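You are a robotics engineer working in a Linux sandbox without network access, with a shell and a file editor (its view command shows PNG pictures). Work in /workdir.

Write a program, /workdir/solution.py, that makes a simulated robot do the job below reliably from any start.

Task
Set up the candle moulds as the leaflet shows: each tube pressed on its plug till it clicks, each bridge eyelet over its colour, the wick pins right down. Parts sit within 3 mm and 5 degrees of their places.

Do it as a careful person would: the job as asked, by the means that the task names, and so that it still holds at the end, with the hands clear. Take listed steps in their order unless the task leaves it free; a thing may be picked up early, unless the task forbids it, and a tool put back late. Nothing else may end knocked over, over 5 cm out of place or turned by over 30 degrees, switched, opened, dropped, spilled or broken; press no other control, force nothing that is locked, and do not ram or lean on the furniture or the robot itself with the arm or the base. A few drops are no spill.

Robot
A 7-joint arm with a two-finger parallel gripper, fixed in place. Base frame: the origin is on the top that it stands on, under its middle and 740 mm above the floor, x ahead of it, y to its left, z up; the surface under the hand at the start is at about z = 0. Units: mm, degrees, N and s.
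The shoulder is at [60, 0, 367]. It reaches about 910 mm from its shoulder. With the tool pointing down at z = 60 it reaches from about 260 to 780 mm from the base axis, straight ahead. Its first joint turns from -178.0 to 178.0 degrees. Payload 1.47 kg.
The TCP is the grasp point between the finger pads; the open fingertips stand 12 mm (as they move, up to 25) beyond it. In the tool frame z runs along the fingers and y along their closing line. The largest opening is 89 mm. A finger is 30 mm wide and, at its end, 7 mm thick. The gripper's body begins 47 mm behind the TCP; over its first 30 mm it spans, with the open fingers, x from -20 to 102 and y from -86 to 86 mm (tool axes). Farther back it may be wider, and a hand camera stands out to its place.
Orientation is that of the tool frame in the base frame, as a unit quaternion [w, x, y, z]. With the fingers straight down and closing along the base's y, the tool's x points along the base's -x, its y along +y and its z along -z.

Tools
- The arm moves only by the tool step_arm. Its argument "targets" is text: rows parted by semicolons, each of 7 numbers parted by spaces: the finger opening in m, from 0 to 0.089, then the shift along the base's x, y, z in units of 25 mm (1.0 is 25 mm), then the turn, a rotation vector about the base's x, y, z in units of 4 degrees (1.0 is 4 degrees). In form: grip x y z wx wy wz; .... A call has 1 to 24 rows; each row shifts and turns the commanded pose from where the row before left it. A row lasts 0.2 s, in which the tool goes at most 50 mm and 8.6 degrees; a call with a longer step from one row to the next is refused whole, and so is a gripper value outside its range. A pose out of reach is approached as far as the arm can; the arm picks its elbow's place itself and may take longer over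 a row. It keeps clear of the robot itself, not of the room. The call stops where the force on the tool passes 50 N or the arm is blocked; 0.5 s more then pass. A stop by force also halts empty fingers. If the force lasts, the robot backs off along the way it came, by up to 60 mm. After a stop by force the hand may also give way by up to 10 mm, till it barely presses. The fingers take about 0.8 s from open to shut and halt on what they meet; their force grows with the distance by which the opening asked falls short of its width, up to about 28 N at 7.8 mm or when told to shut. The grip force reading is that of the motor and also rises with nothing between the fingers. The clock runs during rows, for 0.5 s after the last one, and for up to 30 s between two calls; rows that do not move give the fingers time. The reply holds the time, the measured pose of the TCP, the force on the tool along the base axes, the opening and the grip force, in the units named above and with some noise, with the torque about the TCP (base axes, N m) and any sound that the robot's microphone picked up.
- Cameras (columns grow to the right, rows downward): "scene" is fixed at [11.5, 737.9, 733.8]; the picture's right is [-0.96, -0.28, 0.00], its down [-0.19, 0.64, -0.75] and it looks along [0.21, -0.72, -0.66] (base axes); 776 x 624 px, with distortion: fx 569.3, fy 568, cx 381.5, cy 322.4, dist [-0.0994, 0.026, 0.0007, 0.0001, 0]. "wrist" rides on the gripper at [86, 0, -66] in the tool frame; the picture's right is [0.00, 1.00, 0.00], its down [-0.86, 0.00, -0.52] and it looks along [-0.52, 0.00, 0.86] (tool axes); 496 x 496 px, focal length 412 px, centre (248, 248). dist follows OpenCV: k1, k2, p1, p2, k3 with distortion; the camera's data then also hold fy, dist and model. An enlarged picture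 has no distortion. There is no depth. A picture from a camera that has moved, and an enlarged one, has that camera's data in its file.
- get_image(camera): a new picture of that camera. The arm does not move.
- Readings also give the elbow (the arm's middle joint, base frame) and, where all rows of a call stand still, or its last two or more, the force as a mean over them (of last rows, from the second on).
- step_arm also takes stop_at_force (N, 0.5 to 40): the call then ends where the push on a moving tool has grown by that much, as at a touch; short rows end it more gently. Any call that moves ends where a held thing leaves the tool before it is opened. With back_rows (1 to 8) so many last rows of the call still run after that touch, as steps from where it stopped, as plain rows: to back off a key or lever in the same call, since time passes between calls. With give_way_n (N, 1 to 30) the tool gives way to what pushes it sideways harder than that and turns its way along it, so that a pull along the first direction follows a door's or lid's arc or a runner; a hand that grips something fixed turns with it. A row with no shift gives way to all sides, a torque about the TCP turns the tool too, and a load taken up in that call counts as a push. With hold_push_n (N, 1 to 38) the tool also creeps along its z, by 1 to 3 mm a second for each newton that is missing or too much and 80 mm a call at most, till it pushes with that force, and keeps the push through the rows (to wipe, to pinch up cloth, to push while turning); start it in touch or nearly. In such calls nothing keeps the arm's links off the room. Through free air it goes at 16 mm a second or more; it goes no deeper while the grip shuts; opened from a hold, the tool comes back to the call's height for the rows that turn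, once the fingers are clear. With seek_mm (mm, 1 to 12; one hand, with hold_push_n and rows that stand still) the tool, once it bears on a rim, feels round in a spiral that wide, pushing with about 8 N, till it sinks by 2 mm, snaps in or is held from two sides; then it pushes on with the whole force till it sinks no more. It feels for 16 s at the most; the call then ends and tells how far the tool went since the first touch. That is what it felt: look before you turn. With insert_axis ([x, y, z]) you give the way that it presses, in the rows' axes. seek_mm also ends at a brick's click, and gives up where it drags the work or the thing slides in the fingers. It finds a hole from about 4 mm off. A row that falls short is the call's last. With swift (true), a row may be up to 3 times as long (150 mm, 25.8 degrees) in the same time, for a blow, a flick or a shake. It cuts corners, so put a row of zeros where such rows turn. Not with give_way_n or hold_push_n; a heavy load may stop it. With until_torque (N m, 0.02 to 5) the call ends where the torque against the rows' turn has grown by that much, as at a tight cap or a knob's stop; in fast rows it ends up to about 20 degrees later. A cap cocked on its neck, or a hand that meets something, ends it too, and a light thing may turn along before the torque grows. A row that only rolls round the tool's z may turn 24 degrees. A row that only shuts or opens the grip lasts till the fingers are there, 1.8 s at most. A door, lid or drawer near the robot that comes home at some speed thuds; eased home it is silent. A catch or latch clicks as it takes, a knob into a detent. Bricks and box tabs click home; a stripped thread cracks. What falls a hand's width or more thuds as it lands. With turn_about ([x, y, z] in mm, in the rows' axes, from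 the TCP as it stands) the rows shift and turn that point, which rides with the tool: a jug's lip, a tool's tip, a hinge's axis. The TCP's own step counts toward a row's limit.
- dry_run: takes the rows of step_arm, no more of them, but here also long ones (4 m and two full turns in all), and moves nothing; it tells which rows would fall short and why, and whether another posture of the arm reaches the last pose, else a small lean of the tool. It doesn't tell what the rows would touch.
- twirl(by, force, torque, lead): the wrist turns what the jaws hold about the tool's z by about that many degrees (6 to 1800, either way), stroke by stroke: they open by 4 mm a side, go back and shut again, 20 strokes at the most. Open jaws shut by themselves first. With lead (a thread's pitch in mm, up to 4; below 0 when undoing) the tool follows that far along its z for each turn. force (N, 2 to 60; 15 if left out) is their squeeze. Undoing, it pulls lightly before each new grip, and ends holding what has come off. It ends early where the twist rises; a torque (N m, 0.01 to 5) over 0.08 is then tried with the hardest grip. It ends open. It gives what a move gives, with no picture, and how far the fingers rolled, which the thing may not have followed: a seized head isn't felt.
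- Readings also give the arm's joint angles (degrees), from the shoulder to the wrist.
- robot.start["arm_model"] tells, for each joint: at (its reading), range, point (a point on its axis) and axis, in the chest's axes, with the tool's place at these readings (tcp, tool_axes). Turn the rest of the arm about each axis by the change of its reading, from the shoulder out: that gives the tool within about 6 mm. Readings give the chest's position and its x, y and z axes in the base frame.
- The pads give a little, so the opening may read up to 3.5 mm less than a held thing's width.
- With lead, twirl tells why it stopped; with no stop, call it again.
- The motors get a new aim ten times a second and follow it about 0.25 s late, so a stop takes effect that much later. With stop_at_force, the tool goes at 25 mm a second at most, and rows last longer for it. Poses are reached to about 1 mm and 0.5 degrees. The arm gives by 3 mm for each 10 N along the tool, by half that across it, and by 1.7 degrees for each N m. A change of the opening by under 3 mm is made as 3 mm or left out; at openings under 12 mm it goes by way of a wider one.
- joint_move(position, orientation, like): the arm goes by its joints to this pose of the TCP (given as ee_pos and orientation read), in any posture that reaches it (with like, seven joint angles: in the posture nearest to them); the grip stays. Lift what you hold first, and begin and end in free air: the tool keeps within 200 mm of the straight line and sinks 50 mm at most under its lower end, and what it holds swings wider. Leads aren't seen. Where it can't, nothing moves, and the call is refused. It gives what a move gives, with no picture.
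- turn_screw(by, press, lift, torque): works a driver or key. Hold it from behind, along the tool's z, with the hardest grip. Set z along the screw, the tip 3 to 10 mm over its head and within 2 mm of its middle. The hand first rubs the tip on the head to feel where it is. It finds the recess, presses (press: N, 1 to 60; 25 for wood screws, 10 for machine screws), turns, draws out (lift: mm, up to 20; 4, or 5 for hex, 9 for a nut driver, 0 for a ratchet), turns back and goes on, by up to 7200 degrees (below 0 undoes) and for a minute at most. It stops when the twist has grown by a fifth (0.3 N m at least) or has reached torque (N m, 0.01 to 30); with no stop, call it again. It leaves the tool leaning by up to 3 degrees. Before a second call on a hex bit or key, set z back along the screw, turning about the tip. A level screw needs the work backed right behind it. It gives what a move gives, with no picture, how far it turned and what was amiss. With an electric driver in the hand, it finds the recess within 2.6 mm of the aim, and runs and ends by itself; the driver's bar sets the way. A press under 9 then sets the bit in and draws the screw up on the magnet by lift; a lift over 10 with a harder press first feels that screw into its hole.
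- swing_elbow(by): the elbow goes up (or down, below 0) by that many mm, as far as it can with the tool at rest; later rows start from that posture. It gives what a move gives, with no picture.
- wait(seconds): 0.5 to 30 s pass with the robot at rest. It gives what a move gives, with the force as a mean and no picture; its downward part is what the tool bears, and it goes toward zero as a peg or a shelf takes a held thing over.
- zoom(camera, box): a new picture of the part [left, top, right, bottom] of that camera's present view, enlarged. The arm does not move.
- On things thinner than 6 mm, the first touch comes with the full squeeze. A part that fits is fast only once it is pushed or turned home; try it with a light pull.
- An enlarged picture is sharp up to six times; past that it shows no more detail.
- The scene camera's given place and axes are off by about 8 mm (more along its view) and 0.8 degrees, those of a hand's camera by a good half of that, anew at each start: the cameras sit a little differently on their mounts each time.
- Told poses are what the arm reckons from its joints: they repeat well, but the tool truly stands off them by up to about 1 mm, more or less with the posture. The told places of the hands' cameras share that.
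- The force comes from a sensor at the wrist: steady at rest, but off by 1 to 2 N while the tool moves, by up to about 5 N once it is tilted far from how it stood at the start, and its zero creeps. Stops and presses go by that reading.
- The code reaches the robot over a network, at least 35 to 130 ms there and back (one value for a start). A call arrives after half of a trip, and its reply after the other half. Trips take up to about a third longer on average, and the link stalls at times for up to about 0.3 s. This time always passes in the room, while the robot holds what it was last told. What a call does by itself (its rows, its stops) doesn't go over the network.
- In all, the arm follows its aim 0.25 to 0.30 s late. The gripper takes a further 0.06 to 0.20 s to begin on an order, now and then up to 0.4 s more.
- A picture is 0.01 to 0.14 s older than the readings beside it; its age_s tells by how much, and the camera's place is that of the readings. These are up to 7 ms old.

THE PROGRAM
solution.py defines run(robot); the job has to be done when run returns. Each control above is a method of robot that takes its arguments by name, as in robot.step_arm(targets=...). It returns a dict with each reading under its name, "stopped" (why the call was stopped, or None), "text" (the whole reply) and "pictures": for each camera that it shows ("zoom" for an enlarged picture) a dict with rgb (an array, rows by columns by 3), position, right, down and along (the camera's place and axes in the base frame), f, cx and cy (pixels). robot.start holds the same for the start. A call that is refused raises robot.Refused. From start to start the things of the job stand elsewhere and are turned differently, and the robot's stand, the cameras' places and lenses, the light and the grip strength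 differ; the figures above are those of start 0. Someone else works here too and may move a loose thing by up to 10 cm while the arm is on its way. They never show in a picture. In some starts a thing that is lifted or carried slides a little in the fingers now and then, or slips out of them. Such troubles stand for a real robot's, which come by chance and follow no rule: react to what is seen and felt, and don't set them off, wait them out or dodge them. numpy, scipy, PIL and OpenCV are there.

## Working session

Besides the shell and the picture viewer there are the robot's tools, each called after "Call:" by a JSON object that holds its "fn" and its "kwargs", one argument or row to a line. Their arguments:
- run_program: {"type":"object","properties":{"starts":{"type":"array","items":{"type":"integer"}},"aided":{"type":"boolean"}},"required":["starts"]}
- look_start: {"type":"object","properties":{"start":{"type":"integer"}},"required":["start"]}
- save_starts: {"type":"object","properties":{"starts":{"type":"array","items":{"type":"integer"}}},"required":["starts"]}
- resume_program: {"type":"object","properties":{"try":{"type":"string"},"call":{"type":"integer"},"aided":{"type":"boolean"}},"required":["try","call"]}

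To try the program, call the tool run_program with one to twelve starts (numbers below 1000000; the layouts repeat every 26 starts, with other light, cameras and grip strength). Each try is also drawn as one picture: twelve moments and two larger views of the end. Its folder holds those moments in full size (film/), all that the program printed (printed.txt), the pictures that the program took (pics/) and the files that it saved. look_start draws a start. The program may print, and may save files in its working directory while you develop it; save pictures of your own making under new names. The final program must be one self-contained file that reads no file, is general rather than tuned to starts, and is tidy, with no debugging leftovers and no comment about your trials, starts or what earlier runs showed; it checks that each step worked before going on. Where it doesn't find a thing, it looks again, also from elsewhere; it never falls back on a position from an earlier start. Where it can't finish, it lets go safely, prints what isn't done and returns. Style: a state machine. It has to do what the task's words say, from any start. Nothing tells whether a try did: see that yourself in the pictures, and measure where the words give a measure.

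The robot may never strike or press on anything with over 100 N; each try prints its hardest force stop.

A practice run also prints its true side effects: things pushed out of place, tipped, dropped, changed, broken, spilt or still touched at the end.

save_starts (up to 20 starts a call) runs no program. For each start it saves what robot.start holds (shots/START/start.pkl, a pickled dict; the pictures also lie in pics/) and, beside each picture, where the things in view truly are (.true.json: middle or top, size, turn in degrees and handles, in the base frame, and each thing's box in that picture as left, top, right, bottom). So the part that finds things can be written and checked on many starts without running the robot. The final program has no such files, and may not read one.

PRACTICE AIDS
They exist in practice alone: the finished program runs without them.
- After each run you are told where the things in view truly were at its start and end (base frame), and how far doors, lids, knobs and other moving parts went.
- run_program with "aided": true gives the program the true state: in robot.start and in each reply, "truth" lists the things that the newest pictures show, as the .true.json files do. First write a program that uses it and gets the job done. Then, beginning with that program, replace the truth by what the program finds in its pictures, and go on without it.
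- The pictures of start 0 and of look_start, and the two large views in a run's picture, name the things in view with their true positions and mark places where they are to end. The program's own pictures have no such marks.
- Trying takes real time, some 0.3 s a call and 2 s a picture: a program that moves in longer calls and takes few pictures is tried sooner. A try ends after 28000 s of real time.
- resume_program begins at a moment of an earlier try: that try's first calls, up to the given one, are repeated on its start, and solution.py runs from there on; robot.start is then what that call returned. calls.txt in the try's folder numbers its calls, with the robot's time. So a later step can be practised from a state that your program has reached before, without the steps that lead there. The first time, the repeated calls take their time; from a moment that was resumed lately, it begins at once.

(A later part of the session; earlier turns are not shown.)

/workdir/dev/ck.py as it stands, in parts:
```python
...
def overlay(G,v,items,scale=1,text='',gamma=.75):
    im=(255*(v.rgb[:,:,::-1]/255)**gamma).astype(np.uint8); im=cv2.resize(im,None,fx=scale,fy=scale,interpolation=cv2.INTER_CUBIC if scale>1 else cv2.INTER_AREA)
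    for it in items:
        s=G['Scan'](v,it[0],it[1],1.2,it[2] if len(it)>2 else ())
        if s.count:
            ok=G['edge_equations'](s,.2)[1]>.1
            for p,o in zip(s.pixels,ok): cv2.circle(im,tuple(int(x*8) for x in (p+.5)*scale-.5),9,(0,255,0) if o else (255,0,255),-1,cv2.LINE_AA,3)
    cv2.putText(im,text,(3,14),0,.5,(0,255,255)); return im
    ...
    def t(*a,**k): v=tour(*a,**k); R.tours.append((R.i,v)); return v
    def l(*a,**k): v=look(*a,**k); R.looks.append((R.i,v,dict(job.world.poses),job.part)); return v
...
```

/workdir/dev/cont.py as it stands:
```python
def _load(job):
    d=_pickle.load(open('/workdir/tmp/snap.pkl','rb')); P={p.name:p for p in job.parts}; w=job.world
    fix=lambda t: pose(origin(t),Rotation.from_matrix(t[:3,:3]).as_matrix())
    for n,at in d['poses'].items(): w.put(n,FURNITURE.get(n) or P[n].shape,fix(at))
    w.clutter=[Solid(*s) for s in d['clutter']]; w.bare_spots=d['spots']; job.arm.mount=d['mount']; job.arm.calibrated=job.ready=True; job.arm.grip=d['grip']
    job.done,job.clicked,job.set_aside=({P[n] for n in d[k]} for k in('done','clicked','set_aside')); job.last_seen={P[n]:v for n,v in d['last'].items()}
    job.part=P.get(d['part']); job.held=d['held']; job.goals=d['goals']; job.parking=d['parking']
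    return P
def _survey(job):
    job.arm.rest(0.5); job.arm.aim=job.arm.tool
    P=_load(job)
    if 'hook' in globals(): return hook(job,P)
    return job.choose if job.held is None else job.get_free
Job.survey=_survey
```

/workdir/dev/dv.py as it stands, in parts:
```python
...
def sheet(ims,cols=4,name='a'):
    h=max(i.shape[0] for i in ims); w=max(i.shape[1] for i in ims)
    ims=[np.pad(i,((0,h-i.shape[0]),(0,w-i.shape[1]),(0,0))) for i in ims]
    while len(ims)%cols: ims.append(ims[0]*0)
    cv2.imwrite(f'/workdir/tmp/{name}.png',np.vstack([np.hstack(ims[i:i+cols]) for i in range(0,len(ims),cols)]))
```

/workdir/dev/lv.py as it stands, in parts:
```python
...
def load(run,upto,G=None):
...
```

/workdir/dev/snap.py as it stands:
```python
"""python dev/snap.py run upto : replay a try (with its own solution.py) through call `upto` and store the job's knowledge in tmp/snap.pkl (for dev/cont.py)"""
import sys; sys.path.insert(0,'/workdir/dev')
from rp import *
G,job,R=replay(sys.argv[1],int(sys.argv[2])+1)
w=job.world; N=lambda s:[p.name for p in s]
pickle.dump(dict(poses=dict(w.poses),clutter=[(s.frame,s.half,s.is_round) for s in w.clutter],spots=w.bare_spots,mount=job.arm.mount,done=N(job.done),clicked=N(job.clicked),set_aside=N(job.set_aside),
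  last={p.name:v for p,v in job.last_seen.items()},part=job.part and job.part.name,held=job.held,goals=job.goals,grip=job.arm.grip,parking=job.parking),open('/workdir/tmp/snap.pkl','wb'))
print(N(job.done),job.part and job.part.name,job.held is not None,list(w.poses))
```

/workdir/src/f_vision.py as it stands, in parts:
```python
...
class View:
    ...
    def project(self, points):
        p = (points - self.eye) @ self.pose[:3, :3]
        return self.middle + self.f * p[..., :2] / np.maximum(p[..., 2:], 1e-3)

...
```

```bash
cd /workdir && cat src/k_world.py src/h_arm.py; cat tmp/t22.py tmp/t24.py; cat dev/lv.py
```

```text
# ---------------------------------------------------------------- what is known of the table

FURNITURE = {"stand": STAND, "tube board": TUBE_BOARD, "pin board": PIN_BOARD, "leaflet": LEAFLET}
UNSEEN_PARTS = box((-1500, 1500), (-1500, 1500), (0, 125))


class World:
    """Where the things are, by name, as last seen."""

    def __init__(self):
        self.shapes, self.poses = {}, {}
        self.clutter = [box((-1500, 1500), (-1500, 1500), (0, 300))]
        self.bare_spots = np.zeros((0, 3))

    def put(self, name, shape, at):
        """Notes a thing's pose; None stands for unknown."""
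        self.shapes[name], self.poses[name] = shape, at
        if at is None:
            self.forget(name)

    def forget(self, name):
        self.poses.pop(name, None)

    def solids_of(self, names, grow=0.0):
        return [solid.placed(at, grow) for name, at in self.poses.items() if name in names
                for solid in self.shapes[name].solids]

    def solids(self, without=()):
        return self.solids_of(set(self.poses) - set(without))

    def obstacles(self, without=()):
        """The things' solids, with room round the leaflet, and the clutter."""
        return self.solids((*without, "leaflet")) + self.solids_of(["leaflet"], 8.0) + self.clutter

    def coloured(self, colour, without):
        """The solids of the known things that may show a colour."""
        likely = {name for name in self.poses if name.split()[0] in (colour, "leaflet", "bridge")}
        return self.solids_of(likely - {without}, 2.0)

    def floors(self, view, pixel):
        """The heights of the level faces on which a thing seen at a pixel may rest."""
        slabs = [self.shapes[name].solids[0].placed(self.poses[name]) for name in ("stand", "tube board", "pin board")]
        tops = [(slab, slab.frame[2, 3] + slab.half[2]) for slab in slabs + ROBOT_BASE[:1]]
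        tops.append((slabs[0], SEAT_FLOOR + FLANGE_TOP))
        return [0.0] + [z for slab, z in tops if slab.distance(view.at_height(pixel, z + 25)) < 55]

    def refit(self, name, views):
        """Measures a piece of furniture anew, wherever the views show it; tells whether they do."""
        shape, before, blockers = self.shapes[name], self.poses[name], self.solids([name])

        def fit_near(guess):
            guess = min(guess @ turn(EZ, [0, 180]), key=lambda way: norm(rotation_between(way, before)))
            return fit(shape, guess, views, (6, 6, 0, 0, 0, 2), blockers=blockers, reaches=(14, 6, 2.5))

        fits = [fit_near(before)]
        if fits[0][1] < 0.72:
            fits += [fit_near(guess) for guess, _ in search_level(LAYERS[shape], views, 2)]
        at, agreement = max(fits, key=lambda found: evidence(shape, found[0], views, blockers, 0.5))
        if agreement > 0.48:
            self.poses[name] = at
        return agreement > 0.48

    def wall(self):
        """Bounds the hand's way past the end of the work, where nothing has been looked at."""
        board = self.poses["pin board"]
        side = np.sign(dot(origin(board) - origin(self.poses["stand"]), board[:3, 0]))
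        return box((side * 300, side * 900), (-900, 900), (0, 1500)).placed(board)


def camera_poses(eyes, target, rolls):
    """Tool poses that point the camera from each eye at the target, rolled about its line of sight."""
    ahead = unit(target - eyes)
    right = unit(np.cross(ahead, EX))
    cameras = pose(eyes, np.stack([right, np.cross(ahead, right), ahead], -1))
    return (cameras[:, None] @ turn(EZ, rolls) @ inverse(CAMERA_IN_TOOL)).reshape(-1, 4, 4)


def viewpoints(space, joints_now, eyes, points, blockers, eye_costs=0.0, earlier=()):
    """A few postures that show most of the points from one of the eyes, unlike the earlier camera poses."""
    rolls, target = np.arange(0, 360, 20.0), points.mean(0)
    tools = camera_poses(eyes, target, rolls)
    cameras = tools @ CAMERA_IN_TOOL
    unseen = hidden(ROBOT_BASE + blockers, eyes[:, None], points)
    local = apply(inverse(cameras), points)
    slopes = local[..., :2] / local[..., 2:]
    unseen = (np.repeat(unseen, len(rolls), 0) | (np.abs(slopes).max(-1) > 0.57)
              | ((slopes[..., 1] > 0.18) & (np.abs(slopes[..., 0]) > 0.3)))
    joints, costs = space.rate(tools)
    costs += 25 * unseen.mean(1) + np.repeat(eye_costs + np.zeros(len(eyes)), len(rolls))
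    costs += crowding(space.hand_gaps(tools) / 3) + np.nan_to_num(norm(joints - joints_now)) / 150
    for camera in earlier:
        costs += np.maximum(0, 50 - angle_between(z_axis(cameras), z_axis(camera))) / 4
        costs += np.maximum(0, 45 - angle_between(cameras[:, 2, :3], camera[2, :3])) / 8
    return spread_out(joints[[i for i in np.argsort(costs)[:60] if np.isfinite(costs[i])]], 35)[:3]


def well_shown(point, views, blockers=()):
    return sum(view.shows(point[None], blockers, 60)[0] and norm(point - view.eye) < 620 for view in views) > 1


def patch(at, half_x, half_y, z):
    """Points spread over a level rectangle."""
    x, y = grid(np.linspace(-half_x, half_x, 5), np.linspace(-half_y, half_y, 5))
    return apply(at, np.column_stack([x, y, np.full(len(x), z)]))


# ---------------------------------------------------------------- the arm

WIDE_OPEN, GENTLE_STEP, LIFT_STEP = 89.0, 12.0, 2.5
LONGEST_LEG = np.array([50, 45, 60, 60, 80, 70, 170])
WRIST_CAMERA = {"f": 412.0, "middle": 248.0, "size": 496}


class Arm:
    """Moves the robot and keeps its last readings."""

    def __init__(self, robot):
        self.robot = robot
        self.mount, self.calibrated = np.eye(4), False
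        self.sounds = ""
        self.read(robot.start)
        self.aim, self.grip = self.tool, min(self.opening, WIDE_OPEN)

    def read(self, reply):
        w, x, y, z = reply["orientation"]
        self.tool = pose(reply["ee_pos"], Rotation.from_quat([x, y, z, w]).as_matrix())
        self.joints = np.array(reply["joint angles"], float)
        self.opening, self.squeeze = reply["opening"], reply["grasp_force"]
        self.force = np.array(reply.get("mean force", reply["wrist_force"]), float)
        self.stopped = reply.get("stopped")

    def call(self, name, **arguments):
        try:
            reply = getattr(self.robot, name)(**arguments)
        except self.robot.Refused as refusal:
            raise Trouble(f"{name} was refused: {refusal}") from refusal
        self.sounds += str(reply.get("heard", ""))
        return reply

    def rows(self, target, step, still):
        shift, rotation = origin(target) - origin(self.aim), rotation_between(self.aim, target)
        count = int(np.ceil(max(norm(shift) / step, norm(rotation) / 6) - 1e-3))
        steps = [np.append(shift / 25, rotation / 4) / max(count, 1)] * count + [np.zeros(6)] * still
        return [" ".join(f"{value:.5f}" for value in (self.grip / 1000, *row)) for row in steps or [np.zeros(6)]]

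    def line(self, target, step=20.0, still=1, **options):
        """Moves the tool straight to a pose; tells whether it got there without a stop."""
        rows, start = self.rows(target, step, still), self.aim
        for first in range(0, len(rows), 24):
            self.read(self.call("step_arm", targets=";".join(rows[first:first + 24]), **options))
            if self.stopped:
                way = origin(target) - origin(start)
                share = dot(origin(self.tool) - origin(start), way) / max(dot(way, way), 1e-9)
                self.aim = blend(start, target, share) if "row's line" in self.stopped else self.tool
                return False
        self.aim = target
        return True

    def shift(self, by, **options):
        return self.line(shifted(self.aim, by), **options)

        self.grip = float(np.clip(opening, 0, WIDE_OPEN))
        self.line(self.aim, still=3)

    def glide(self, target, step=25.0):
        if not self.line(target, step):
            raise Trouble(f"the arm stopped on its way: {self.stopped}")

    def travel(self, goal, halvings=3):
        """Goes to a posture in legs that stay near the straight line, and halves those that are refused."""
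        start = self.joints
        legs = int(np.abs((goal - start) / LONGEST_LEG).max()) + 1
        for joints in np.linspace(start, goal, legs + 1)[1:]:
            target = tool_pose(joints)
            x, y, z, w = Rotation.from_matrix(target[:3, :3]).as_quat().tolist()
            try:
                reply = self.call("joint_move", position=origin(target).tolist(), orientation=[w, x, y, z],
                                  like=joints.tolist())
            except Trouble:
                if halvings == 0:
                    raise
                self.travel((self.joints + joints) / 2, halvings - 1)
                self.travel(joints, halvings - 1)
                continue
            self.read(reply)
            self.aim = self.tool if self.stopped else target
            if self.stopped:
                raise Trouble(f"the arm stopped on its way: {self.stopped}")

    def convey(self, goal):
        """Goes to a posture slowly, by the way that the joints would take."""
        for joints in np.linspace(self.joints, goal, int(np.abs(goal - self.joints).max() / 12) + 2)[1:]:
            way = follow(self.joints, tool_pose(joints))
            if joint_margin(way) > 3 and np.abs(way - joints).max() < 12:
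                self.glide(tool_pose(joints), GENTLE_STEP)
            if np.abs(self.joints - joints).max() > 4:
                self.travel(joints)

    def rest(self, seconds):
        self.read(self.call("wait", seconds=seconds))

    def settle(self, target):
        """Goes to a pose, and makes up for what the arm falls short of it."""
        self.line(target, still=2)
        for _ in range(3):
            shift, rotation = origin(target) - origin(self.tool), rotation_between(self.tool, target)
            if norm(shift) > 6 or norm(rotation) > 3 or self.stopped:
                raise Trouble("the arm did not reach its pose")
            if norm(shift) < 0.45 and norm(rotation) < 0.2:
                break
            self.line(moved(self.aim, 0.8 * shift, 0.8 * rotation), still=2)

    def press(self, force, lowest):
        """Pushes down harder and harder, keeping the push upright, till a snap, a force or a height; then eases off."""
        self.rest(0.5)
        start, place, unloaded, drift, self.sounds = self.aim, origin(self.tool), self.force, 0 * EX, ""
        for _ in range(24):
            self.shift(drift - 2 * EZ, still=3)
            push = self.force - unloaded
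            if self.stopped or "snap" in self.sounds or push[2] > force:
                break
            if self.tool[2, 3] < lowest:
                self.set_grip(self.grip + 10 * np.sign(self.opening - self.grip))
                break
            drift = (0.5 * (place - origin(self.tool)) + 0.3 * push).clip(-1.5, 1.5) * [1, 1, 0]
        if not self.line(start, step=5):
            self.line(start, step=5)

    def holds(self, width):
        return self.squeeze > 4 and -4.5 < self.opening - width < 2.5

    def view(self, reply, name):
        slack = 0.0 if self.calibrated else 5.0
        screens = [solid.placed(self.tool, slack) for solid in finger_solids(self.opening)]
        return View(reply["pictures"][name], self.mount, screens + ROBOT_BASE)

    def look(self):
        return self.view(self.call("get_image", camera="wrist"), "wrist")

    def zoom(self, left, top, side):
        return self.view(self.call("zoom", camera="wrist", box=[left, top, left + side, top + side]), "zoom")

    def look_sharp(self):
        whole = self.look()
        side = int(whole.size[0]) // 2 + 12
        corners = itertools.product((0, int(whole.size[0]) - side), repeat=2)
        return whole.sharpened([self.zoom(left, top, side) for left, top in corners])

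    def look_at(self, points, margin):
        """A picture of some points and a margin round them, enlarged as far as they allow."""
        f, middle, size = WRIST_CAMERA.values()
        local = apply(inverse(self.tool @ CAMERA_IN_TOOL @ self.mount), np.reshape(points, (-1, 3)))
        depth = local[:, 2:].clip(20)
        pixels, border = middle + f * local[:, :2] / depth, f * margin / depth
        low, high = (pixels - border).min(0).clip(0, size), (pixels + border).max(0).clip(0, size)
        side = int(np.clip((high - low).max(), size / 6, size))
        if side > 0.75 * size:
            return self.look_sharp()
        return self.zoom(*(int(value) for value in np.clip((low + high - side) / 2, 0, size - side)), side)
import sys,time; sys.path.insert(0,'/workdir/dev')
from lv import *
for s in map(int,sys.argv[1:]):
    G,job,P,view,sharp,L=load(f'033_start{s}',100); W=job.world; norm=G['norm']
    T=np.array(G['spread_out']([np.array(t['centre']) for l in L[sharp[-14]:] for t in l[2].get('truth',[]) if t['name']=='wick pin'],5))
    _fit=G['fit']; F=[]
    def fit(*a,**k): r=_fit(*a,**k); F.append(r); return r
    G['fit']=fit
    pins=list(job.pins.values())
    for p in pins: W.forget(p.name)
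    t0=time.time()
    print(s,'hints',[[round(norm(T[:,:2]-h[:2]).min()) for h in pins[0].hints(view(i),W)] for i in sharp[-14:-9]],round(time.time()-t0))
    for k in (9,6,3):
        V=[view(i) for i in sharp[-k:][:3]]; o=''; t0=time.time()
        for p in pins: W.forget(p.name)
        for p in pins:
            F.clear(); at=p.recognise(V,W)
            bad=max([a for x,a in F if norm(T-p.middle(x)).min()>8],default=0); good=max([a for x,a in F if norm(T-p.middle(x)).min()<=8],default=0)
            o+=f' | {good:.2f}/{bad:.2f} '+('NONE' if at is None else f'e{norm(T-p.middle(at)).min():.1f} #{norm(T-p.middle(at)).argmin()}')
            if at is not None: W.put(p.name,p.shape,at)
        print(o,[int(G['well_shown'](t,V)) for t in T],round(time.time()-t0))
import sys,time; sys.path.insert(0,'/workdir/dev')
from lv import *
ims=[]
for s,ks in ((37,(-9,-3)),(43,(-6,-14)),(65,(-6,-13))):
  G,job,P,view,sharp,L=load(f'033_start{s}',100)
  for k in ks:
    v=view(sharp[k]); im=overlay(G,v,[]); m=G['colour_mask'](v,'cream')>0; im[m]=im[m]*0.4+np.array([255,0,0])*.6
    ims.append(cv2.resize(im,(400,400),interpolation=cv2.INTER_AREA))
sheet(ims,3)
"""views(run): G (current src), world (as after take_stock, cached) and a function giving the sharpened view that begins at a log index"""
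import sys; sys.path.insert(0,'/workdir/dev')
from ck import *
def current():
    G={}; exec(compile(''.join(open(n).read() for n in sorted(glob.glob('/workdir/src/*.py'))),'src','exec'),G); return G
def load(run,upto,G=None):
    G=G or current(); f=f'/workdir/tmp/snap_{run}_{upto}.pkl'
    if not os.path.exists(f): os.system(f'cd /workdir; python dev/snap.py {run} {upto} >/dev/null; cp tmp/snap.pkl {f}')
    G['_pickle']=pickle; exec(open('/workdir/dev/cont.py').read().split('def _survey')[0].replace('/workdir/tmp/snap.pkl',f),G)
    R=Replay(run,None); job=G['Job'](R); P=G['_load'](job); L=R.log
    def view(i):
        job.arm.read(next(L[j][2] for j in range(i,-1,-1) if 'ee_pos' in L[j][2])); R.i=i-1
        return job.arm.zoom(0,0,1) if L[i][0]=='zoom' else job.arm.look_sharp() if L[i+1][0]=='zoom' else job.arm.look()
    sharp=[i for i in range(len(L)-4) if [l[0] for l in L[i:i+5]]==['get_image']+['zoom']*4]
    return G,job,P,view,sharp,L
```

```bash
cd /workdir && cat src/l_plan.py src/g_space.py src/e_shapes.py; cat dev/ck.py; cat tmp/probe.py; cat dev/wrap.py
```

```text
# ---------------------------------------------------------------- choosing how to take and place a part

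BACK_OFF, PICK_ROOM, RELEASE_ROOM, PRESS_HOVER = 70.0, 16.0, 11.0, 14.0
Plan = collections.namedtuple("Plan", "cost grasp goals parking")


def offset(tools, rise=0.0, back=0.0):
    """Tool poses raised, and drawn back along the fingers."""
    return shifted(tools, rise * EZ) @ pose((0, 0, -back))


class Planner:
    """Rates tool poses by the room round the hand and by the arm's posture, and shuns those that failed."""

    def __init__(self, world):
        self.world, self.failed = world, []

    def rate(self, tools, stages):
        """stages lists what must be free near each pose: a space, with the tool's rise and its way back."""
        costs = np.where(z_axis(tools)[..., 2] < -0.05, 0.0, np.inf)
        for space, rise, back in stages:
            live = np.isfinite(costs)
            costs[live] = np.maximum(costs[live], crowding(space.hand_gaps(offset(tools[live], rise, back))))
        live = np.isfinite(costs)
        if live.any():
            space, rise, back = stages[-1]
            costs[live] += space.rate(offset(tools[live], rise, back), tools[live])[1]
        costs += (angle_between(z_axis(tools), -EZ) / 35) ** 2
        for tool in self.failed:
            change = norm(origin(tools) - origin(tool)) / 40 + norm(tools[..., :3, :3] - tool[:3, :3]).max(-1) / 0.6
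            costs += 15 * np.exp(-change ** 2)
        return costs

    def taking(self, part, tools):
        shut = Space(self.world.obstacles([part.name]), part.width)
        wide = Space(self.world.obstacles(), part.width + PICK_ROOM)
        return self.rate(tools, [(shut, 0, 0)] + [(wide, 0, back) for back in (0, 20, 45, BACK_OFF)])

    def placing(self, part, goals, holds):
        """The cost of putting a part at each goal with each hold; a goal counts the worse the higher it is."""
        solids = self.world.obstacles([part.name])
        shut, wide = Space(solids, part.width), Space(solids, part.width + RELEASE_ROOM)
        goals = goals.reshape(-1, *[1] * (holds.ndim - 2), 4, 4)
        stages = [(shut, 0, 0)] + [(wide, 0, back) for back in (0, 25, 55)]
        stages += [(shut, share * part.hover, 0) for share in (0.5, 1)]
        return self.rate(goals @ holds, stages) + goals[..., 2, 3] - goals[..., 2, 3].min()

    def grasp(self, part, goals):
        """The cost of the best way to bring a part to one of some poses, and the grasp, in the part's frame."""
        holds, costs = part.grasps
        spun = turn(EZ, part.spins)[:, None] @ holds
        taking = self.taking(part, self.world.poses[part.name] @ spun)
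        costs = costs + taking.min(0)
        best = np.argsort(costs)[:max(24, 480 // len(goals))]
        best = best[np.isfinite(costs[best])]
        if len(best) == 0:
            return np.inf, None
        totals = costs[best] + self.placing(part, goals, spun[:, best]).min((0, 1))
        at, found = self.world.poses[part.name], (np.inf, None)
        for total, hold in zip(np.sort(totals)[:20], best[np.argsort(totals)]):
            if total + 2 < found[0]:
                grasp = spun[taking[:, hold].argmin(), hold]
                found = min(found, (total + self.way_out(part, at, at @ grasp)[0], grasp), key=lambda pair: pair[0])
        return found

    def place(self, part, held, goals, tool_now):
        """The best of some poses, spun about the part's axis, for a part as it is held; None where none will do."""
        spins = turn(EZ, part.spins)
        poses = goals[:, None] @ spins
        turning = norm((poses @ inverse(held))[..., :3, :3] - tool_now[:3, :3]).max(-1)
        costs = self.placing(part, goals, spins @ inverse(held)) + np.minimum(1.5, 4 * turning)
        return poses[np.unravel_index(costs.argmin(), costs.shape)] if np.isfinite(costs.min()) else None

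    def press(self, part, opening):
        """The tool pose that lays the fingertips on top of a part."""
        tilts = np.outer([-1, 1], [0, 1, 2, 3, 4, 6, 9, 15, 30]).ravel()
        top = self.world.poses[part.name] @ pose(part.length * EZ)
        holds = turn(EY, 180 + tilts) @ pose(np.outer((0.6 * tilts).clip(-11, 11), EX) - finger_reach(opening) * EZ)
        tools = pose(origin(top)) @ turn(EZ, part.spins)[:, None] @ holds
        space = Space(self.world.obstacles([part.name]), opening)
        costs = self.rate(tools, [(space, rise, 0) for rise in (-2, PRESS_HOVER)]) + np.abs(tilts) ** 1.7
        if not np.isfinite(costs.min()):
            raise Trouble(f"the {part.name} cannot be reached for pressing")
        return tools[np.unravel_index(costs.argmin(), costs.shape)]

    def way_out(self, part, at, tool):
        """The cost and the shifts of lifting a part clear, going sideways first where something hangs over it."""
        others, outline = self.world.solids([part.name]), apply(at, part.outline)
        clear = [rise for rise in (45, 60, 105) if gaps(outline + rise * EZ, 0 * outline[:, 0], others).min() > 8]
        rise = min(clear, default=45)
        space = Space(self.world.obstacles([part.name]), part.width, apply(inverse(tool), outline))
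        at_start = space.hand_gaps(offset(tool[None], 4))[0]

        def cost(way):
            corners = np.cumsum(way, 0)
            path = np.vstack([np.linspace(a, b, int(norm(b - a) / 6) + 2) for a, b in zip([4 * EZ, *corners], corners)])
            squeeze = ((at_start.clip(None, 12) - space.hand_gaps(shifted(tool, path))) / at_start.clip(3, 12)).max()
            return 30 * max(squeeze, 0) ** 2 + (norm(np.array(way)).sum() - rise) / 30

        ways = [[rise * EZ]]
        if cost(ways[0]) > 2:
            ways += [[7 * EZ, length * side, (rise - 7) * EZ] for length in (15, 30, 50, 80, 120)
                     for side in heading(np.arange(0, 360, 22.5))]
        ends = shifted(tool, np.array([np.sum(way, 0) for way in ways]))
        costs = [cost(way) for way in ways] + space.rate(np.broadcast_to(tool, ends.shape), ends)[1].clip(0, 60) / 3
        return costs.min(), ways[costs.argmin()]

    def spots(self, part, room, near):
        """A few bare places on the table with some room round them."""
        spots = self.world.bare_spots
        free = np.min([solid.distance(spots + 10 * EZ) for solid in self.world.obstacles([part.name]) + ROBOT_BASE], 0)
        costs = np.abs(norm(spots - SHOULDER * EX) - 400) / 2 + norm(spots - near) / 2 - free.clip(0, room + 60)
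        return spread_out(spots[[i for i in np.argsort(costs) if free[i] > room][:80]], 70)[:3]


# ---------------------------------------------------------------- free space

TABLE = box((-1500, 1500), (-1500, 1500), (-100, 0))
ROBOT_BASE = [box((-135, 135), (-130, 215), (68, 100)), cylinder(125, 0, 68), cylinder(35, 100, 1200, -100, 170),
              cylinder(65, 100, 115, SHOULDER[0]), cylinder(52, 100, 430, SHOULDER[0])]
BODY_MARGIN, FAR = 7.0, 60.0


def gaps(points, radii, solids):
    """The least distance of each set of balls from each solid, up to FAR."""
    out = np.full(points.shape[:-2] + (len(solids),), FAR)
    if out.size:
        middle = points.reshape(-1, points.shape[-2], 3).mean(0)
        scatter = norm(points - middle).reshape(-1, len(radii)).max(0) + radii
        for i, solid in enumerate(solids):
            near = solid.distance(middle) < scatter + FAR
            if near.any():
                out[..., i] = np.minimum((solid.distance(points[..., near, :]) - radii[near]).min(-1), FAR)
    return out


def crowding(gap):
    """A cost that grows as things come near, and is infinite where they would touch."""
    return np.where(gap.min(-1) > 0.8, (np.maximum(0, 1 - gap / 12) ** 3).sum(-1) * 20, np.inf)


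def awkwardness(joints):
    """A cost for an elbow swung out, a twisted wrist, a stretched arm and joints near their ends."""
    base, shoulder, roll, elbow, twist, wrist, hand = np.moveaxis(joints, -1, 0)
    swing, margin = np.abs(roll * np.sin(np.radians(shoulder))), joint_margin(joints)
    cost = ((roll / 40) ** 2 + (swing / 12) ** 2 + (twist / 100) ** 2 + (twist / 115) ** 6 + (hand / 170) ** 2
            + 5 * np.maximum(0, 1 - margin / 12) ** 2 + 8 * np.maximum(0, 1 - elbow / 50) ** 2
            + (0.5 + 6 * np.sin(np.radians(twist)) ** 2) * np.maximum(0, 1 - np.abs(wrist) / 20))
    return np.where((margin > 2) & (np.abs(base) < 140) & (swing < 30) & (shoulder > -55), cost, np.inf)


class Space:
    """The obstacles, as met by the arm with a given finger opening and the points of a load in the tool frame."""

    def __init__(self, solids, opening, load=()):
        self.solids = [TABLE] + [solid.placed(np.eye(4), BODY_MARGIN) for solid in ROBOT_BASE] + list(solids)
        self.balls = np.vstack([hand_balls(opening)] + [np.append(point, 1.0) for point in load])

    def hand_gaps(self, tools):
        return gaps(apply(tools, self.balls[:, :3]), self.balls[:, 3], self.solids)

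    def arm_gaps(self, joints):
        """The arm's gaps; the one to the table also stands for that between the shoulder and the arm or hand."""
        links = link_poses(joints)
        middles, shoulder = arm_balls(links), links[0][..., None, :3, :] @ np.append(SHOULDER + SHOULDER_BALL[:3], 1)
        found = gaps(middles, ARM_BALLS[:, 4] + 2, self.solids)
        middles = np.concatenate([middles, apply(links[6] @ TOOL_AT_ZERO, self.balls[:, :3])], -2)
        radii = np.append(ARM_BALLS[:, 4], self.balls[:, 3]) + SHOULDER_BALL[3] + BODY_MARGIN + 2
        found[..., 0] = np.minimum(found[..., 0], (norm(middles - shoulder) - radii).min(-1))
        return found

    def gaps(self, joints):
        return np.minimum(self.hand_gaps(tool_pose(joints)), self.arm_gaps(joints))

    def rate(self, *stops):
        """Postures from which the tool can go through rows of poses, and a cost for awkward and crowded ones."""
        trials = np.stack([postures(tools[:, None], np.arange(-160, 161, 8.0)) for tools in stops])
        costs = awkwardness(trials).mean(0) + np.nan_to_num(np.abs(trials - trials[0]).max((0, -1)) / 30) ** 2
        rows, rated = np.arange(len(costs)), np.zeros(costs.shape, bool)
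        for breadth in (0, 1, 3, 8):
            fresh = ~rated & np.isfinite(costs) & (costs <= costs.min(1, keepdims=True) + breadth)
            fresh &= ~rated[rows, costs.argmin(1), None]
            costs[fresh] += crowding(self.arm_gaps(trials[:, fresh])).max(0)
            rated |= fresh
        costs[~rated] = np.inf
        return trials[0, rows, costs.argmin(1)], costs.min(1)

    def is_free(self, start, goal):
        """Whether a move by the joints keeps its distance from things, the more so the farther from its ends."""
        shares = np.linspace(0, 1, int(np.abs(goal - start).max() / 2) + 3)[:, None]
        found, slack = self.gaps(start + shares * (goal - start)), 0.4 * norm(goal - start)
        needed = np.minimum(found[0] + slack * shares, found[-1] + slack * (1 - shares)) - 1.5
        return (found >= needed.clip(None, 15)).all()

    def is_straight(self, start, goal):
        """Whether the hand can go straight between two poses without coming much nearer to things."""
        found = self.hand_gaps(blend(start, goal, np.linspace(0, 1, int(norm(origin(goal) - origin(start)) / 8) + 5)))
        ends = found[[0, -1]].min(0)
        return found[-1].min() > min(found[0].min(), 1) - 0.3 and (found >= ends - 0.3 * np.abs(ends) - 0.3).all(
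            where=found < 10)

    def ways_out(self, joints):
        """Postures to which the tool can go straight, up and toward where the arm has room, with their costs."""
        tool, ways = tool_pose(joints), [(0, joints)]
        outward = (origin(tool) - SHOULDER) * [1, 1, 0]
        for rise, pull in itertools.product((30, 60, 100, 150, 220, 320), (0, 0.35, 0.8)):
            shift = rise * EZ + pull * (380 * unit(outward) - outward)
            if self.is_straight(tool, shifted(tool, shift)):
                way = follow(joints, shifted(tool, shift))
                if joint_margin(way) > 2 and self.arm_gaps(np.array([way, (way + joints) / 2])).min() > 0:
                    ways.append((0.5 * norm(shift) + rise, way))
        return ways

    def route(self, start, goal):
        """The postures to pass by the joints, having gone straight to the first; as low as may be."""
        if self.is_free(start, goal):
            return [start, goal]
        pairs = sorted(itertools.product(self.ways_out(start), self.ways_out(goal)), key=lambda p: p[0][0] + p[1][0])
        for (_, a), (_, b) in pairs:
            if self.is_free(a, b):
                return [a, b]
        random = np.random.default_rng(0)
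        for scatter in np.linspace(0.3, 2, 600):
            (_, a), (_, b) = pairs[random.integers(len(pairs))]
            between = (a + b) / 2 + scatter * random.normal(size=7) * [20, 20, 20, 25, 35, 35, 35]
            if (np.isfinite(awkwardness(between)) and self.gaps(between[None]).min() > 20
                    and self.is_free(a, between) and self.is_free(between, b)):
                return [a, between, b]
        raise Trouble("there is no free way for the arm")

COLOURS = ("red", "yellow", "teal")
TUBE_RADIUS = dict(zip(COLOURS, (16.0, 20.0, 24.0)))
SEAT_X = dict(zip(COLOURS, (-70.0, -6.0, 66.0)))
STAND_TOP, SEAT_FLOOR, POST_X, POST_SHOULDER, POST_TOP = 25.0, 20.0, 118.0, 108.0, 124.0
FLANGE_TOP, PLUG_HEIGHT, TUBE_LENGTH, BAND = 14.0, 22.0, 70.0, (52.0, 62.0)
BRIDGE_THICKNESS, PIN_NECK, PIN_HEAD, PIN_LENGTH = 10.0, 92.0, 101.0, 110.0
BOARD_TOP, REST_TOP, HOLDER_TOP, HOLDERS = 8.0, 16.0, 53.0, ((-60.0, 35.0), (0.0, 35.0), (60.0, 35.0))


def plug_shape(radius):
    flange, spigot = radius + 1.5, radius - 2.7
    return Shape([cylinder(flange, 0, FLANGE_TOP), cylinder(spigot, FLANGE_TOP, 20), cylinder(spigot - 1.3, 20, 22)],
                 rings=[(0, 0, flange), (0, FLANGE_TOP, flange), (0, FLANGE_TOP, spigot), (0, 20, spigot),
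                        (0, PLUG_HEIGHT, spigot - 1.3)],
                 barrels=[(0, flange, 0, FLANGE_TOP), (0, spigot, FLANGE_TOP, 20)], spacing=2.0)


def tube_shape(radius):
    return Shape([cylinder(radius, 0, TUBE_LENGTH)],
                 rings=[(0, z, r) for z in (0, TUBE_LENGTH) for r in (radius, radius - 1.6)]
                 + [(0, z, radius + 0.3) for z in BAND],
                 barrels=[(0, radius, 0, TUBE_LENGTH)], spacing=2.0)


def stand_shape():
    base = box((-132, 132), (-42, 42), (0, STAND_TOP))
    posts = [(x, r, low, high) for x in (-POST_X, POST_X)
             for r, low, high in ((7.0, STAND_TOP, POST_SHOULDER), (4.0, POST_SHOULDER, POST_TOP - 1))]
    rings = [(SEAT_X[c], STAND_TOP, TUBE_RADIUS[c] + 3.3) for c in COLOURS]
    rings += [(x, z, r) for x in (-POST_X, POST_X) for z, r in ((POST_SHOULDER, 7.0), (POST_TOP, 3.0))]
    return Shape([base] + [cylinder(r, low, high, x) for x, r, low, high in posts], rings, posts,
                 [edge for edge in box_edges(base) if edge[:, 2].min() > 0])


def bridge_shape():
    bar = box((-130, 130), (-10, 10), (0, BRIDGE_THICKNESS))
    rings = [(SEAT_X[c], BRIDGE_THICKNESS, r) for c in COLOURS for r in (7.5, 4.3)]
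    rings += [(x, z, 4.7) for x in (-POST_X, POST_X) for z in (0, BRIDGE_THICKNESS)]
    return Shape([bar], rings, lines=box_edges(bar))


def pin_shape():
    return Shape([cylinder(1.5, 0, PIN_NECK), cylinder(7.5, 94.5, 107.5), cylinder(5, 107.5, PIN_LENGTH)],
                 rings=[(0, 94.5, 7.5), (0, 107.5, 7.5), (0, PIN_LENGTH, 5)],
                 barrels=[(0, 1.5, 2, PIN_NECK), (0, 7.5, 94.5, 107.5)], spacing=1.5)


def board_shape(length, width, holders=(), rests=()):
    """A felt board with a wooden rim."""
    slab = box((-length / 2, length / 2), (-width / 2, width / 2), (0, BOARD_TOP))
    felt = Solid(slab.frame, slab.half - [5, 5, 0], False)
    return Shape([slab] + [cylinder(8, 0, HOLDER_TOP, x, y) for x, y in holders] + list(rests),
                 lines=[edge for edge in box_edges(felt) if edge[:, 2].min() > 0], spacing=4)


def leaflet_shape():
    """A card that leans back (toward +y) from its lower edge on the x axis, on two props and a flat foot."""
    lean = turn(EX, 60)
    card = box((-210, 210), (0, 303), (-3, 0))
    return Shape([card.placed(lean), box((-210, 210), (10, 193), (0, 2)), box((-175, 175), (70, 175), (0, 110))],
                 lines=[apply(lean, edge) for edge in box_edges(card) if edge[:, 2].min() > -1], spacing=6)


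PLUG = {c: plug_shape(TUBE_RADIUS[c]) for c in COLOURS}
TUBE = {c: tube_shape(TUBE_RADIUS[c]) for c in COLOURS}
STAND, BRIDGE, PIN, LEAFLET = stand_shape(), bridge_shape(), pin_shape(), leaflet_shape()
TUBE_BOARD = board_shape(180, 230)
PIN_BOARD = board_shape(270, 140, HOLDERS, [box((x - 7, x + 7), (-55, -15), (0, REST_TOP)) for x in (-38, 38)])
"""helpers for replays: compare world with truth"""
import sys; sys.path.insert(0,'/workdir/dev')
from rp import *
NAMES={'red plug':'red mould plug','yellow plug':'yellow mould plug','teal plug':'teal mould plug','red tube':'slim mould tube','yellow tube':'middle mould tube','teal tube':'stout mould tube','bridge':'pin bridge'}
def truths(log,upto):
    T={}
    for n,k,r in log[:upto+1]:
        for t in r.get('truth',[]): T[t['name']]=t
    return T
def compare(G,job,R):
    T=truths(R.log,R.i-1)
    for p in job.parts:
        if p.name in NAMES and p.name in job.world.poses and NAMES[p.name] in T:
            at=job.world.poses[p.name]; t=T[NAMES[p.name]]
            print(p.name,(p.middle(at)-t['centre']).round(1),'tilt',round(G['angle_between'](at[:3,2],G['EZ'])),t['tilt'],t['centre'])
    for n,tn in (('stand','candle mould stand'),('tube board',)*2,('pin board',)*2,('leaflet',)*2):
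        if tn in T: print(n,job.world.poses[n][:2,3].round(1),round(G['bearing'](job.world.poses[n][:3,0]),1),T[tn]['centre'],T[tn]['yaw'])
def overlay(G,v,items,scale=1,text='',gamma=.75):
    im=(255*(v.rgb[:,:,::-1]/255)**gamma).astype(np.uint8); im=cv2.resize(im,None,fx=scale,fy=scale,interpolation=cv2.INTER_CUBIC if scale>1 else cv2.INTER_AREA)
    for it in items:
        s=G['Scan'](v,it[0],it[1],1.2,it[2] if len(it)>2 else ())
        if s.count:
            ok=G['edge_equations'](s,.2)[1]>.1
            for p,o in zip(s.pixels,ok): cv2.circle(im,tuple(int(x*8) for x in (p+.5)*scale-.5),9,(0,255,0) if o else (255,0,255),-1,cv2.LINE_AA,3)
    cv2.putText(im,text,(3,14),0,.5,(0,255,255)); return im
def sheet(ims,cols=4,name='a'):
    h=max(i.shape[0] for i in ims); w=max(i.shape[1] for i in ims)
    ims=[np.pad(i,((0,h-i.shape[0]),(0,w-i.shape[1]),(0,0))) for i in ims]
    while len(ims)%cols: ims.append(ims[0]*0)
    cv2.imwrite(f'/workdir/tmp/{name}.png',np.vstack([np.hstack(ims[i:i+cols]) for i in range(0,len(ims),cols)]))
def record(run,upto=None,current=False):
    """replay, keeping every tour's views and every see()"""
    G={}; src=open('/workdir/solution.py' if current else folder(run)+'/solution.py').read(); exec(compile(src,'sol','exec'),G)
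    R=Replay(run,upto); job=G['Job'](R); R.tours=[]; R.looks=[]
    tour=job.tour; look=job.arm.look_at
    def t(*a,**k): v=tour(*a,**k); R.tours.append((R.i,v)); return v
    def l(*a,**k): v=look(*a,**k); R.looks.append((R.i,v,dict(job.world.poses),job.part)); return v
    job.tour=t; job.arm.look_at=l
    try: job.run()
    except End: pass
    return G,job,R
def _choose(job):
    arm=job.arm; W=job.world; S=W.poses['stand']
    spots=[apply(S,np.array([20,-75.,0])),apply(S,np.array([-20,35.,0])),apply(W.poses['pin board'],np.array([-150,30.,0]))]
    for pin,spot in zip(job.pins.values(),spots):
        job.part=pin; job.parking=True; job.goals=pose(spot+70*EZ)[None]
        job.grasp=job.planner.grasp(pin,job.goals)[1]
        job.reach(); job.take(); job.carry(); job.held=None; arm.set_grip(60); arm.rest(3)
    arm.set_grip(WIDE_OPEN); T=[]
    for _ in job.look_round():
        arm.look_sharp(); T+=[np.array(t['centre']) for t in arm.robot.log[-5][2]['truth'] if t['name']=='wick pin']
    for c in spread_out(T,15):
        TR(f'pin {c}'); job.tour(patch(pose(c*[1,1,0]+[25,-30,0]),100,100,25),(360,360,360))
Job.choose=_choose
import pickle as _pickle, time as _time, traceback as _tb
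class Recorder:
    def __init__(s, robot):
        s._r=robot; s.start=robot.start if 'ee_pos' in robot.start else robot.wait(seconds=0.5); s.Refused=robot.Refused; s.log=[('start',{},s.slim(s.start))]; s.truth={}; s.t=0
    def slim(s,r):
        r=dict(r)
        if r.get('pictures'): r['pictures']={k:dict(p,rgb=int(np.asarray(p['rgb'])[::7,::7,:3].sum())) for k,p in r['pictures'].items()}
        return r
    def __getattr__(s,name):
        def f(**kw):
            try: r=getattr(s._r,name)(**kw)
            except s.Refused as e:
                s.log.append((name,kw,{'refused':str(e)})); TRACE[-1:]==[f'  !refused {name} {e}'] or TR(f'  !refused {name} {e}'); raise
            s.log.append((name,kw,s.slim(r))); s.t=r.get('time_s',s.t)
            if r.get('stopped') and 'as was asked' not in r['stopped']: TR(f"  !{len(s.log)-1} {name} stopped: {r['stopped'][:90]}")
            if r.get('heard'): TR(f"  !{len(s.log)-1} heard {r['heard']} F={r.get('wrist_force')}")
            return r
        return f
TRACE=[]
def TR(t): TRACE.append(t)
_fit=fit; FITS=[]
def fit(shape,at,views,*a,**k):
    r=_fit(shape,at,views,*a,**k); FITS.append((shape,at,None,r)); return r
def _r(v): return np.round(v,1).tolist()
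def traced(job,robot,name):
    f=getattr(job,name)
    def g():
        if robot.t>2600 and name!='finish': TR('CUT'); return None
        n=len(robot.log); FITS.clear(); t=_time.time(); k=len(TRACE); note=''
        try: return f()
        except Trouble as e: note=f' TROUBLE {e}'; raise
        except ValueError: note=' TROUBLE '+_tb.format_exc(); raise
        finally:
            p=job.part
            if name in('reach','carry','aim','let_go','inspect','finish_part'):
                note=note+''.join(f' [{r[1]:.2f} d{_r(origin(r[0])-origin(at))} r{norm(rotation_between(at,r[0])):.1f}]'.replace(', ',',') for _,at,_,r in FITS)
            if name=='put' and job.held is not None: note=f' h={job.arm.tool[2,3]-(job.goal@inverse(job.held))[2,3]:.1f} calls={len(robot.log)-n}'+note
            if name=='finish_part' and len(robot.log)>n: note=f' F={max(r.get("mean force",[0,0,0])[2] for _,_,r in robot.log[n:]):.0f} lean={angle_between(z_axis(job.arm.tool),-EZ):.0f} q5={job.arm.joints[4]:.0f}'+note
            if name=='take': note=' park'*job.parking+f' open={job.arm.opening} lean={angle_between(z_axis(job.arm.tool),-EZ):.0f}'+note
            if name=='calibrate': note=f" mount {_r(origin(job.arm.mount))} {np.round(rotation_between(np.eye(4),job.arm.mount),2)} stand {_r(origin(job.world.poses['stand'])[:2])} {bearing(job.world.poses['stand'][:3,0]):.1f}"+note
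            if name=='take_stock': note=f' missing {[q.name for q in job.missing()]}'+note
            if name!='choose' or note: TRACE.insert(k,f"{n} {robot.t:.0f}s {name} {p.name[:10] if p else ''}{note}")
    g.__name__=name
    setattr(job,name,g)
def final(log):
    """true end state relative to the stand, where the run is aided"""
    T={}; pins=[]
    for n,k,r in log:
        ts=r.get('truth',[])
        for t in ts: T[t['name']]=t
        if any(t['name']=='wick pin' for t in ts): pins=(pins+[t for t in ts if t['name']=='wick pin'])[-9:]
    if 'candle mould stand' not in T: return ''
    st=T['candle mould stand']; B=inverse(flat(*st['centre'][:2],0,st['yaw'])); o=''
    for names,z in ((['red mould plug','yellow mould plug','teal mould plug'],31),(['slim mould tube','middle mould tube','stout mould tube'],69),(['pin bridge'],113)):
        for n,x in zip(names,(-70,-6,66) if len(names)>1 else (0,)):
            d=apply(B,np.array(T[n]['centre'],float))-(x,0,z) if n in T else np.full(3,99.)
            o+=f" {n[:3]}:{norm(d[:2]):.0f},{d[2]:.0f}"+(f"/{T[n]['tilt']}" if n in T and T[n]['tilt'] else '')
    for x in (-70,-6,66):
        d,t=min(((apply(B,np.array(t['centre'],float))-(x,0,81),t) for t in pins[::-1]),key=lambda e:norm(e[0])//4,default=(np.full(3,99.),{'tilt':0}))
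        o+=f" pin:{norm(d[:2]):.0f},{d[2]:.0f}"+(f"/{t['tilt']}" if t['tilt'] else '')
    return o
def run(robot):
    import builtins; globals()['print']=lambda m,*a: None if str(m).startswith('Setback') else builtins.print(m,*a)
    robot=Recorder(robot); job=Job(robot); t0=_time.time()
    for name in 'survey calibrate take_stock search inspect choose reach take carry choose_other_place aim put let_go finish_part get_free finish'.split():
        if hasattr(job,name): traced(job,robot,name)
    try: job.run()
    except Exception: TR(_tb.format_exc()); print('CRASH')
    TR('FINAL '+final(robot.log))
    TR(f'end {robot.t:.0f}s real {_time.time()-t0:.0f}s calls {len(robot.log)}')
    open('trace.txt','w').write('\n'.join(TRACE)+'\n')
    if not (type(robot._r).__name__=='Replay'): _pickle.dump(robot.log,open('log.pkl','wb'))
    return job if (type(robot._r).__name__=='Replay') else None
```

```bash
cd /workdir && cat > tmp/t25.py <<'E'
import sys,time; sys.path.insert(0,'/workdir/dev')
from lv import *
ims=[]
for s in (37,43,65):
  G,job,P,view,sharp,L=load(f'033_start{s}',100); norm=G['norm']
  T=np.array(G['spread_out']([np.array(t['centre']) for l in L[sharp[-14]:] for t in l[2].get('truth',[]) if t['name']=='wick pin'],5))
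  print(s,T.tolist())
  for n,k in enumerate((-9,-6,-3)):
   for j in (0,1):
    v=view(sharp[k+j]); im=overlay(G,v,[],gamma=1)
    c=v.project(T[n].astype(float)).astype(int); im=np.pad(im,((200,200),(200,200),(0,0)))
    ims.append(cv2.resize(im[c[1]+40:c[1]+360,c[0]+40:c[0]+360],(240,240),interpolation=cv2.INTER_AREA))
sheet(ims,6)
E
python tmp/t25.py
```

```text
37 [[317.0, -9.0, 26.0], [344.0, 62.0, 30.0], [61.0, -286.0, 13.0]]
43 [[196.0, 210.0, 5.0], [373.0, 227.0, 5.0], [230.0, 125.0, 8.0]]
65 [[283.0, -404.0, 27.0], [343.0, -306.0, 29.0], [281.0, -468.0, 27.0]]
```

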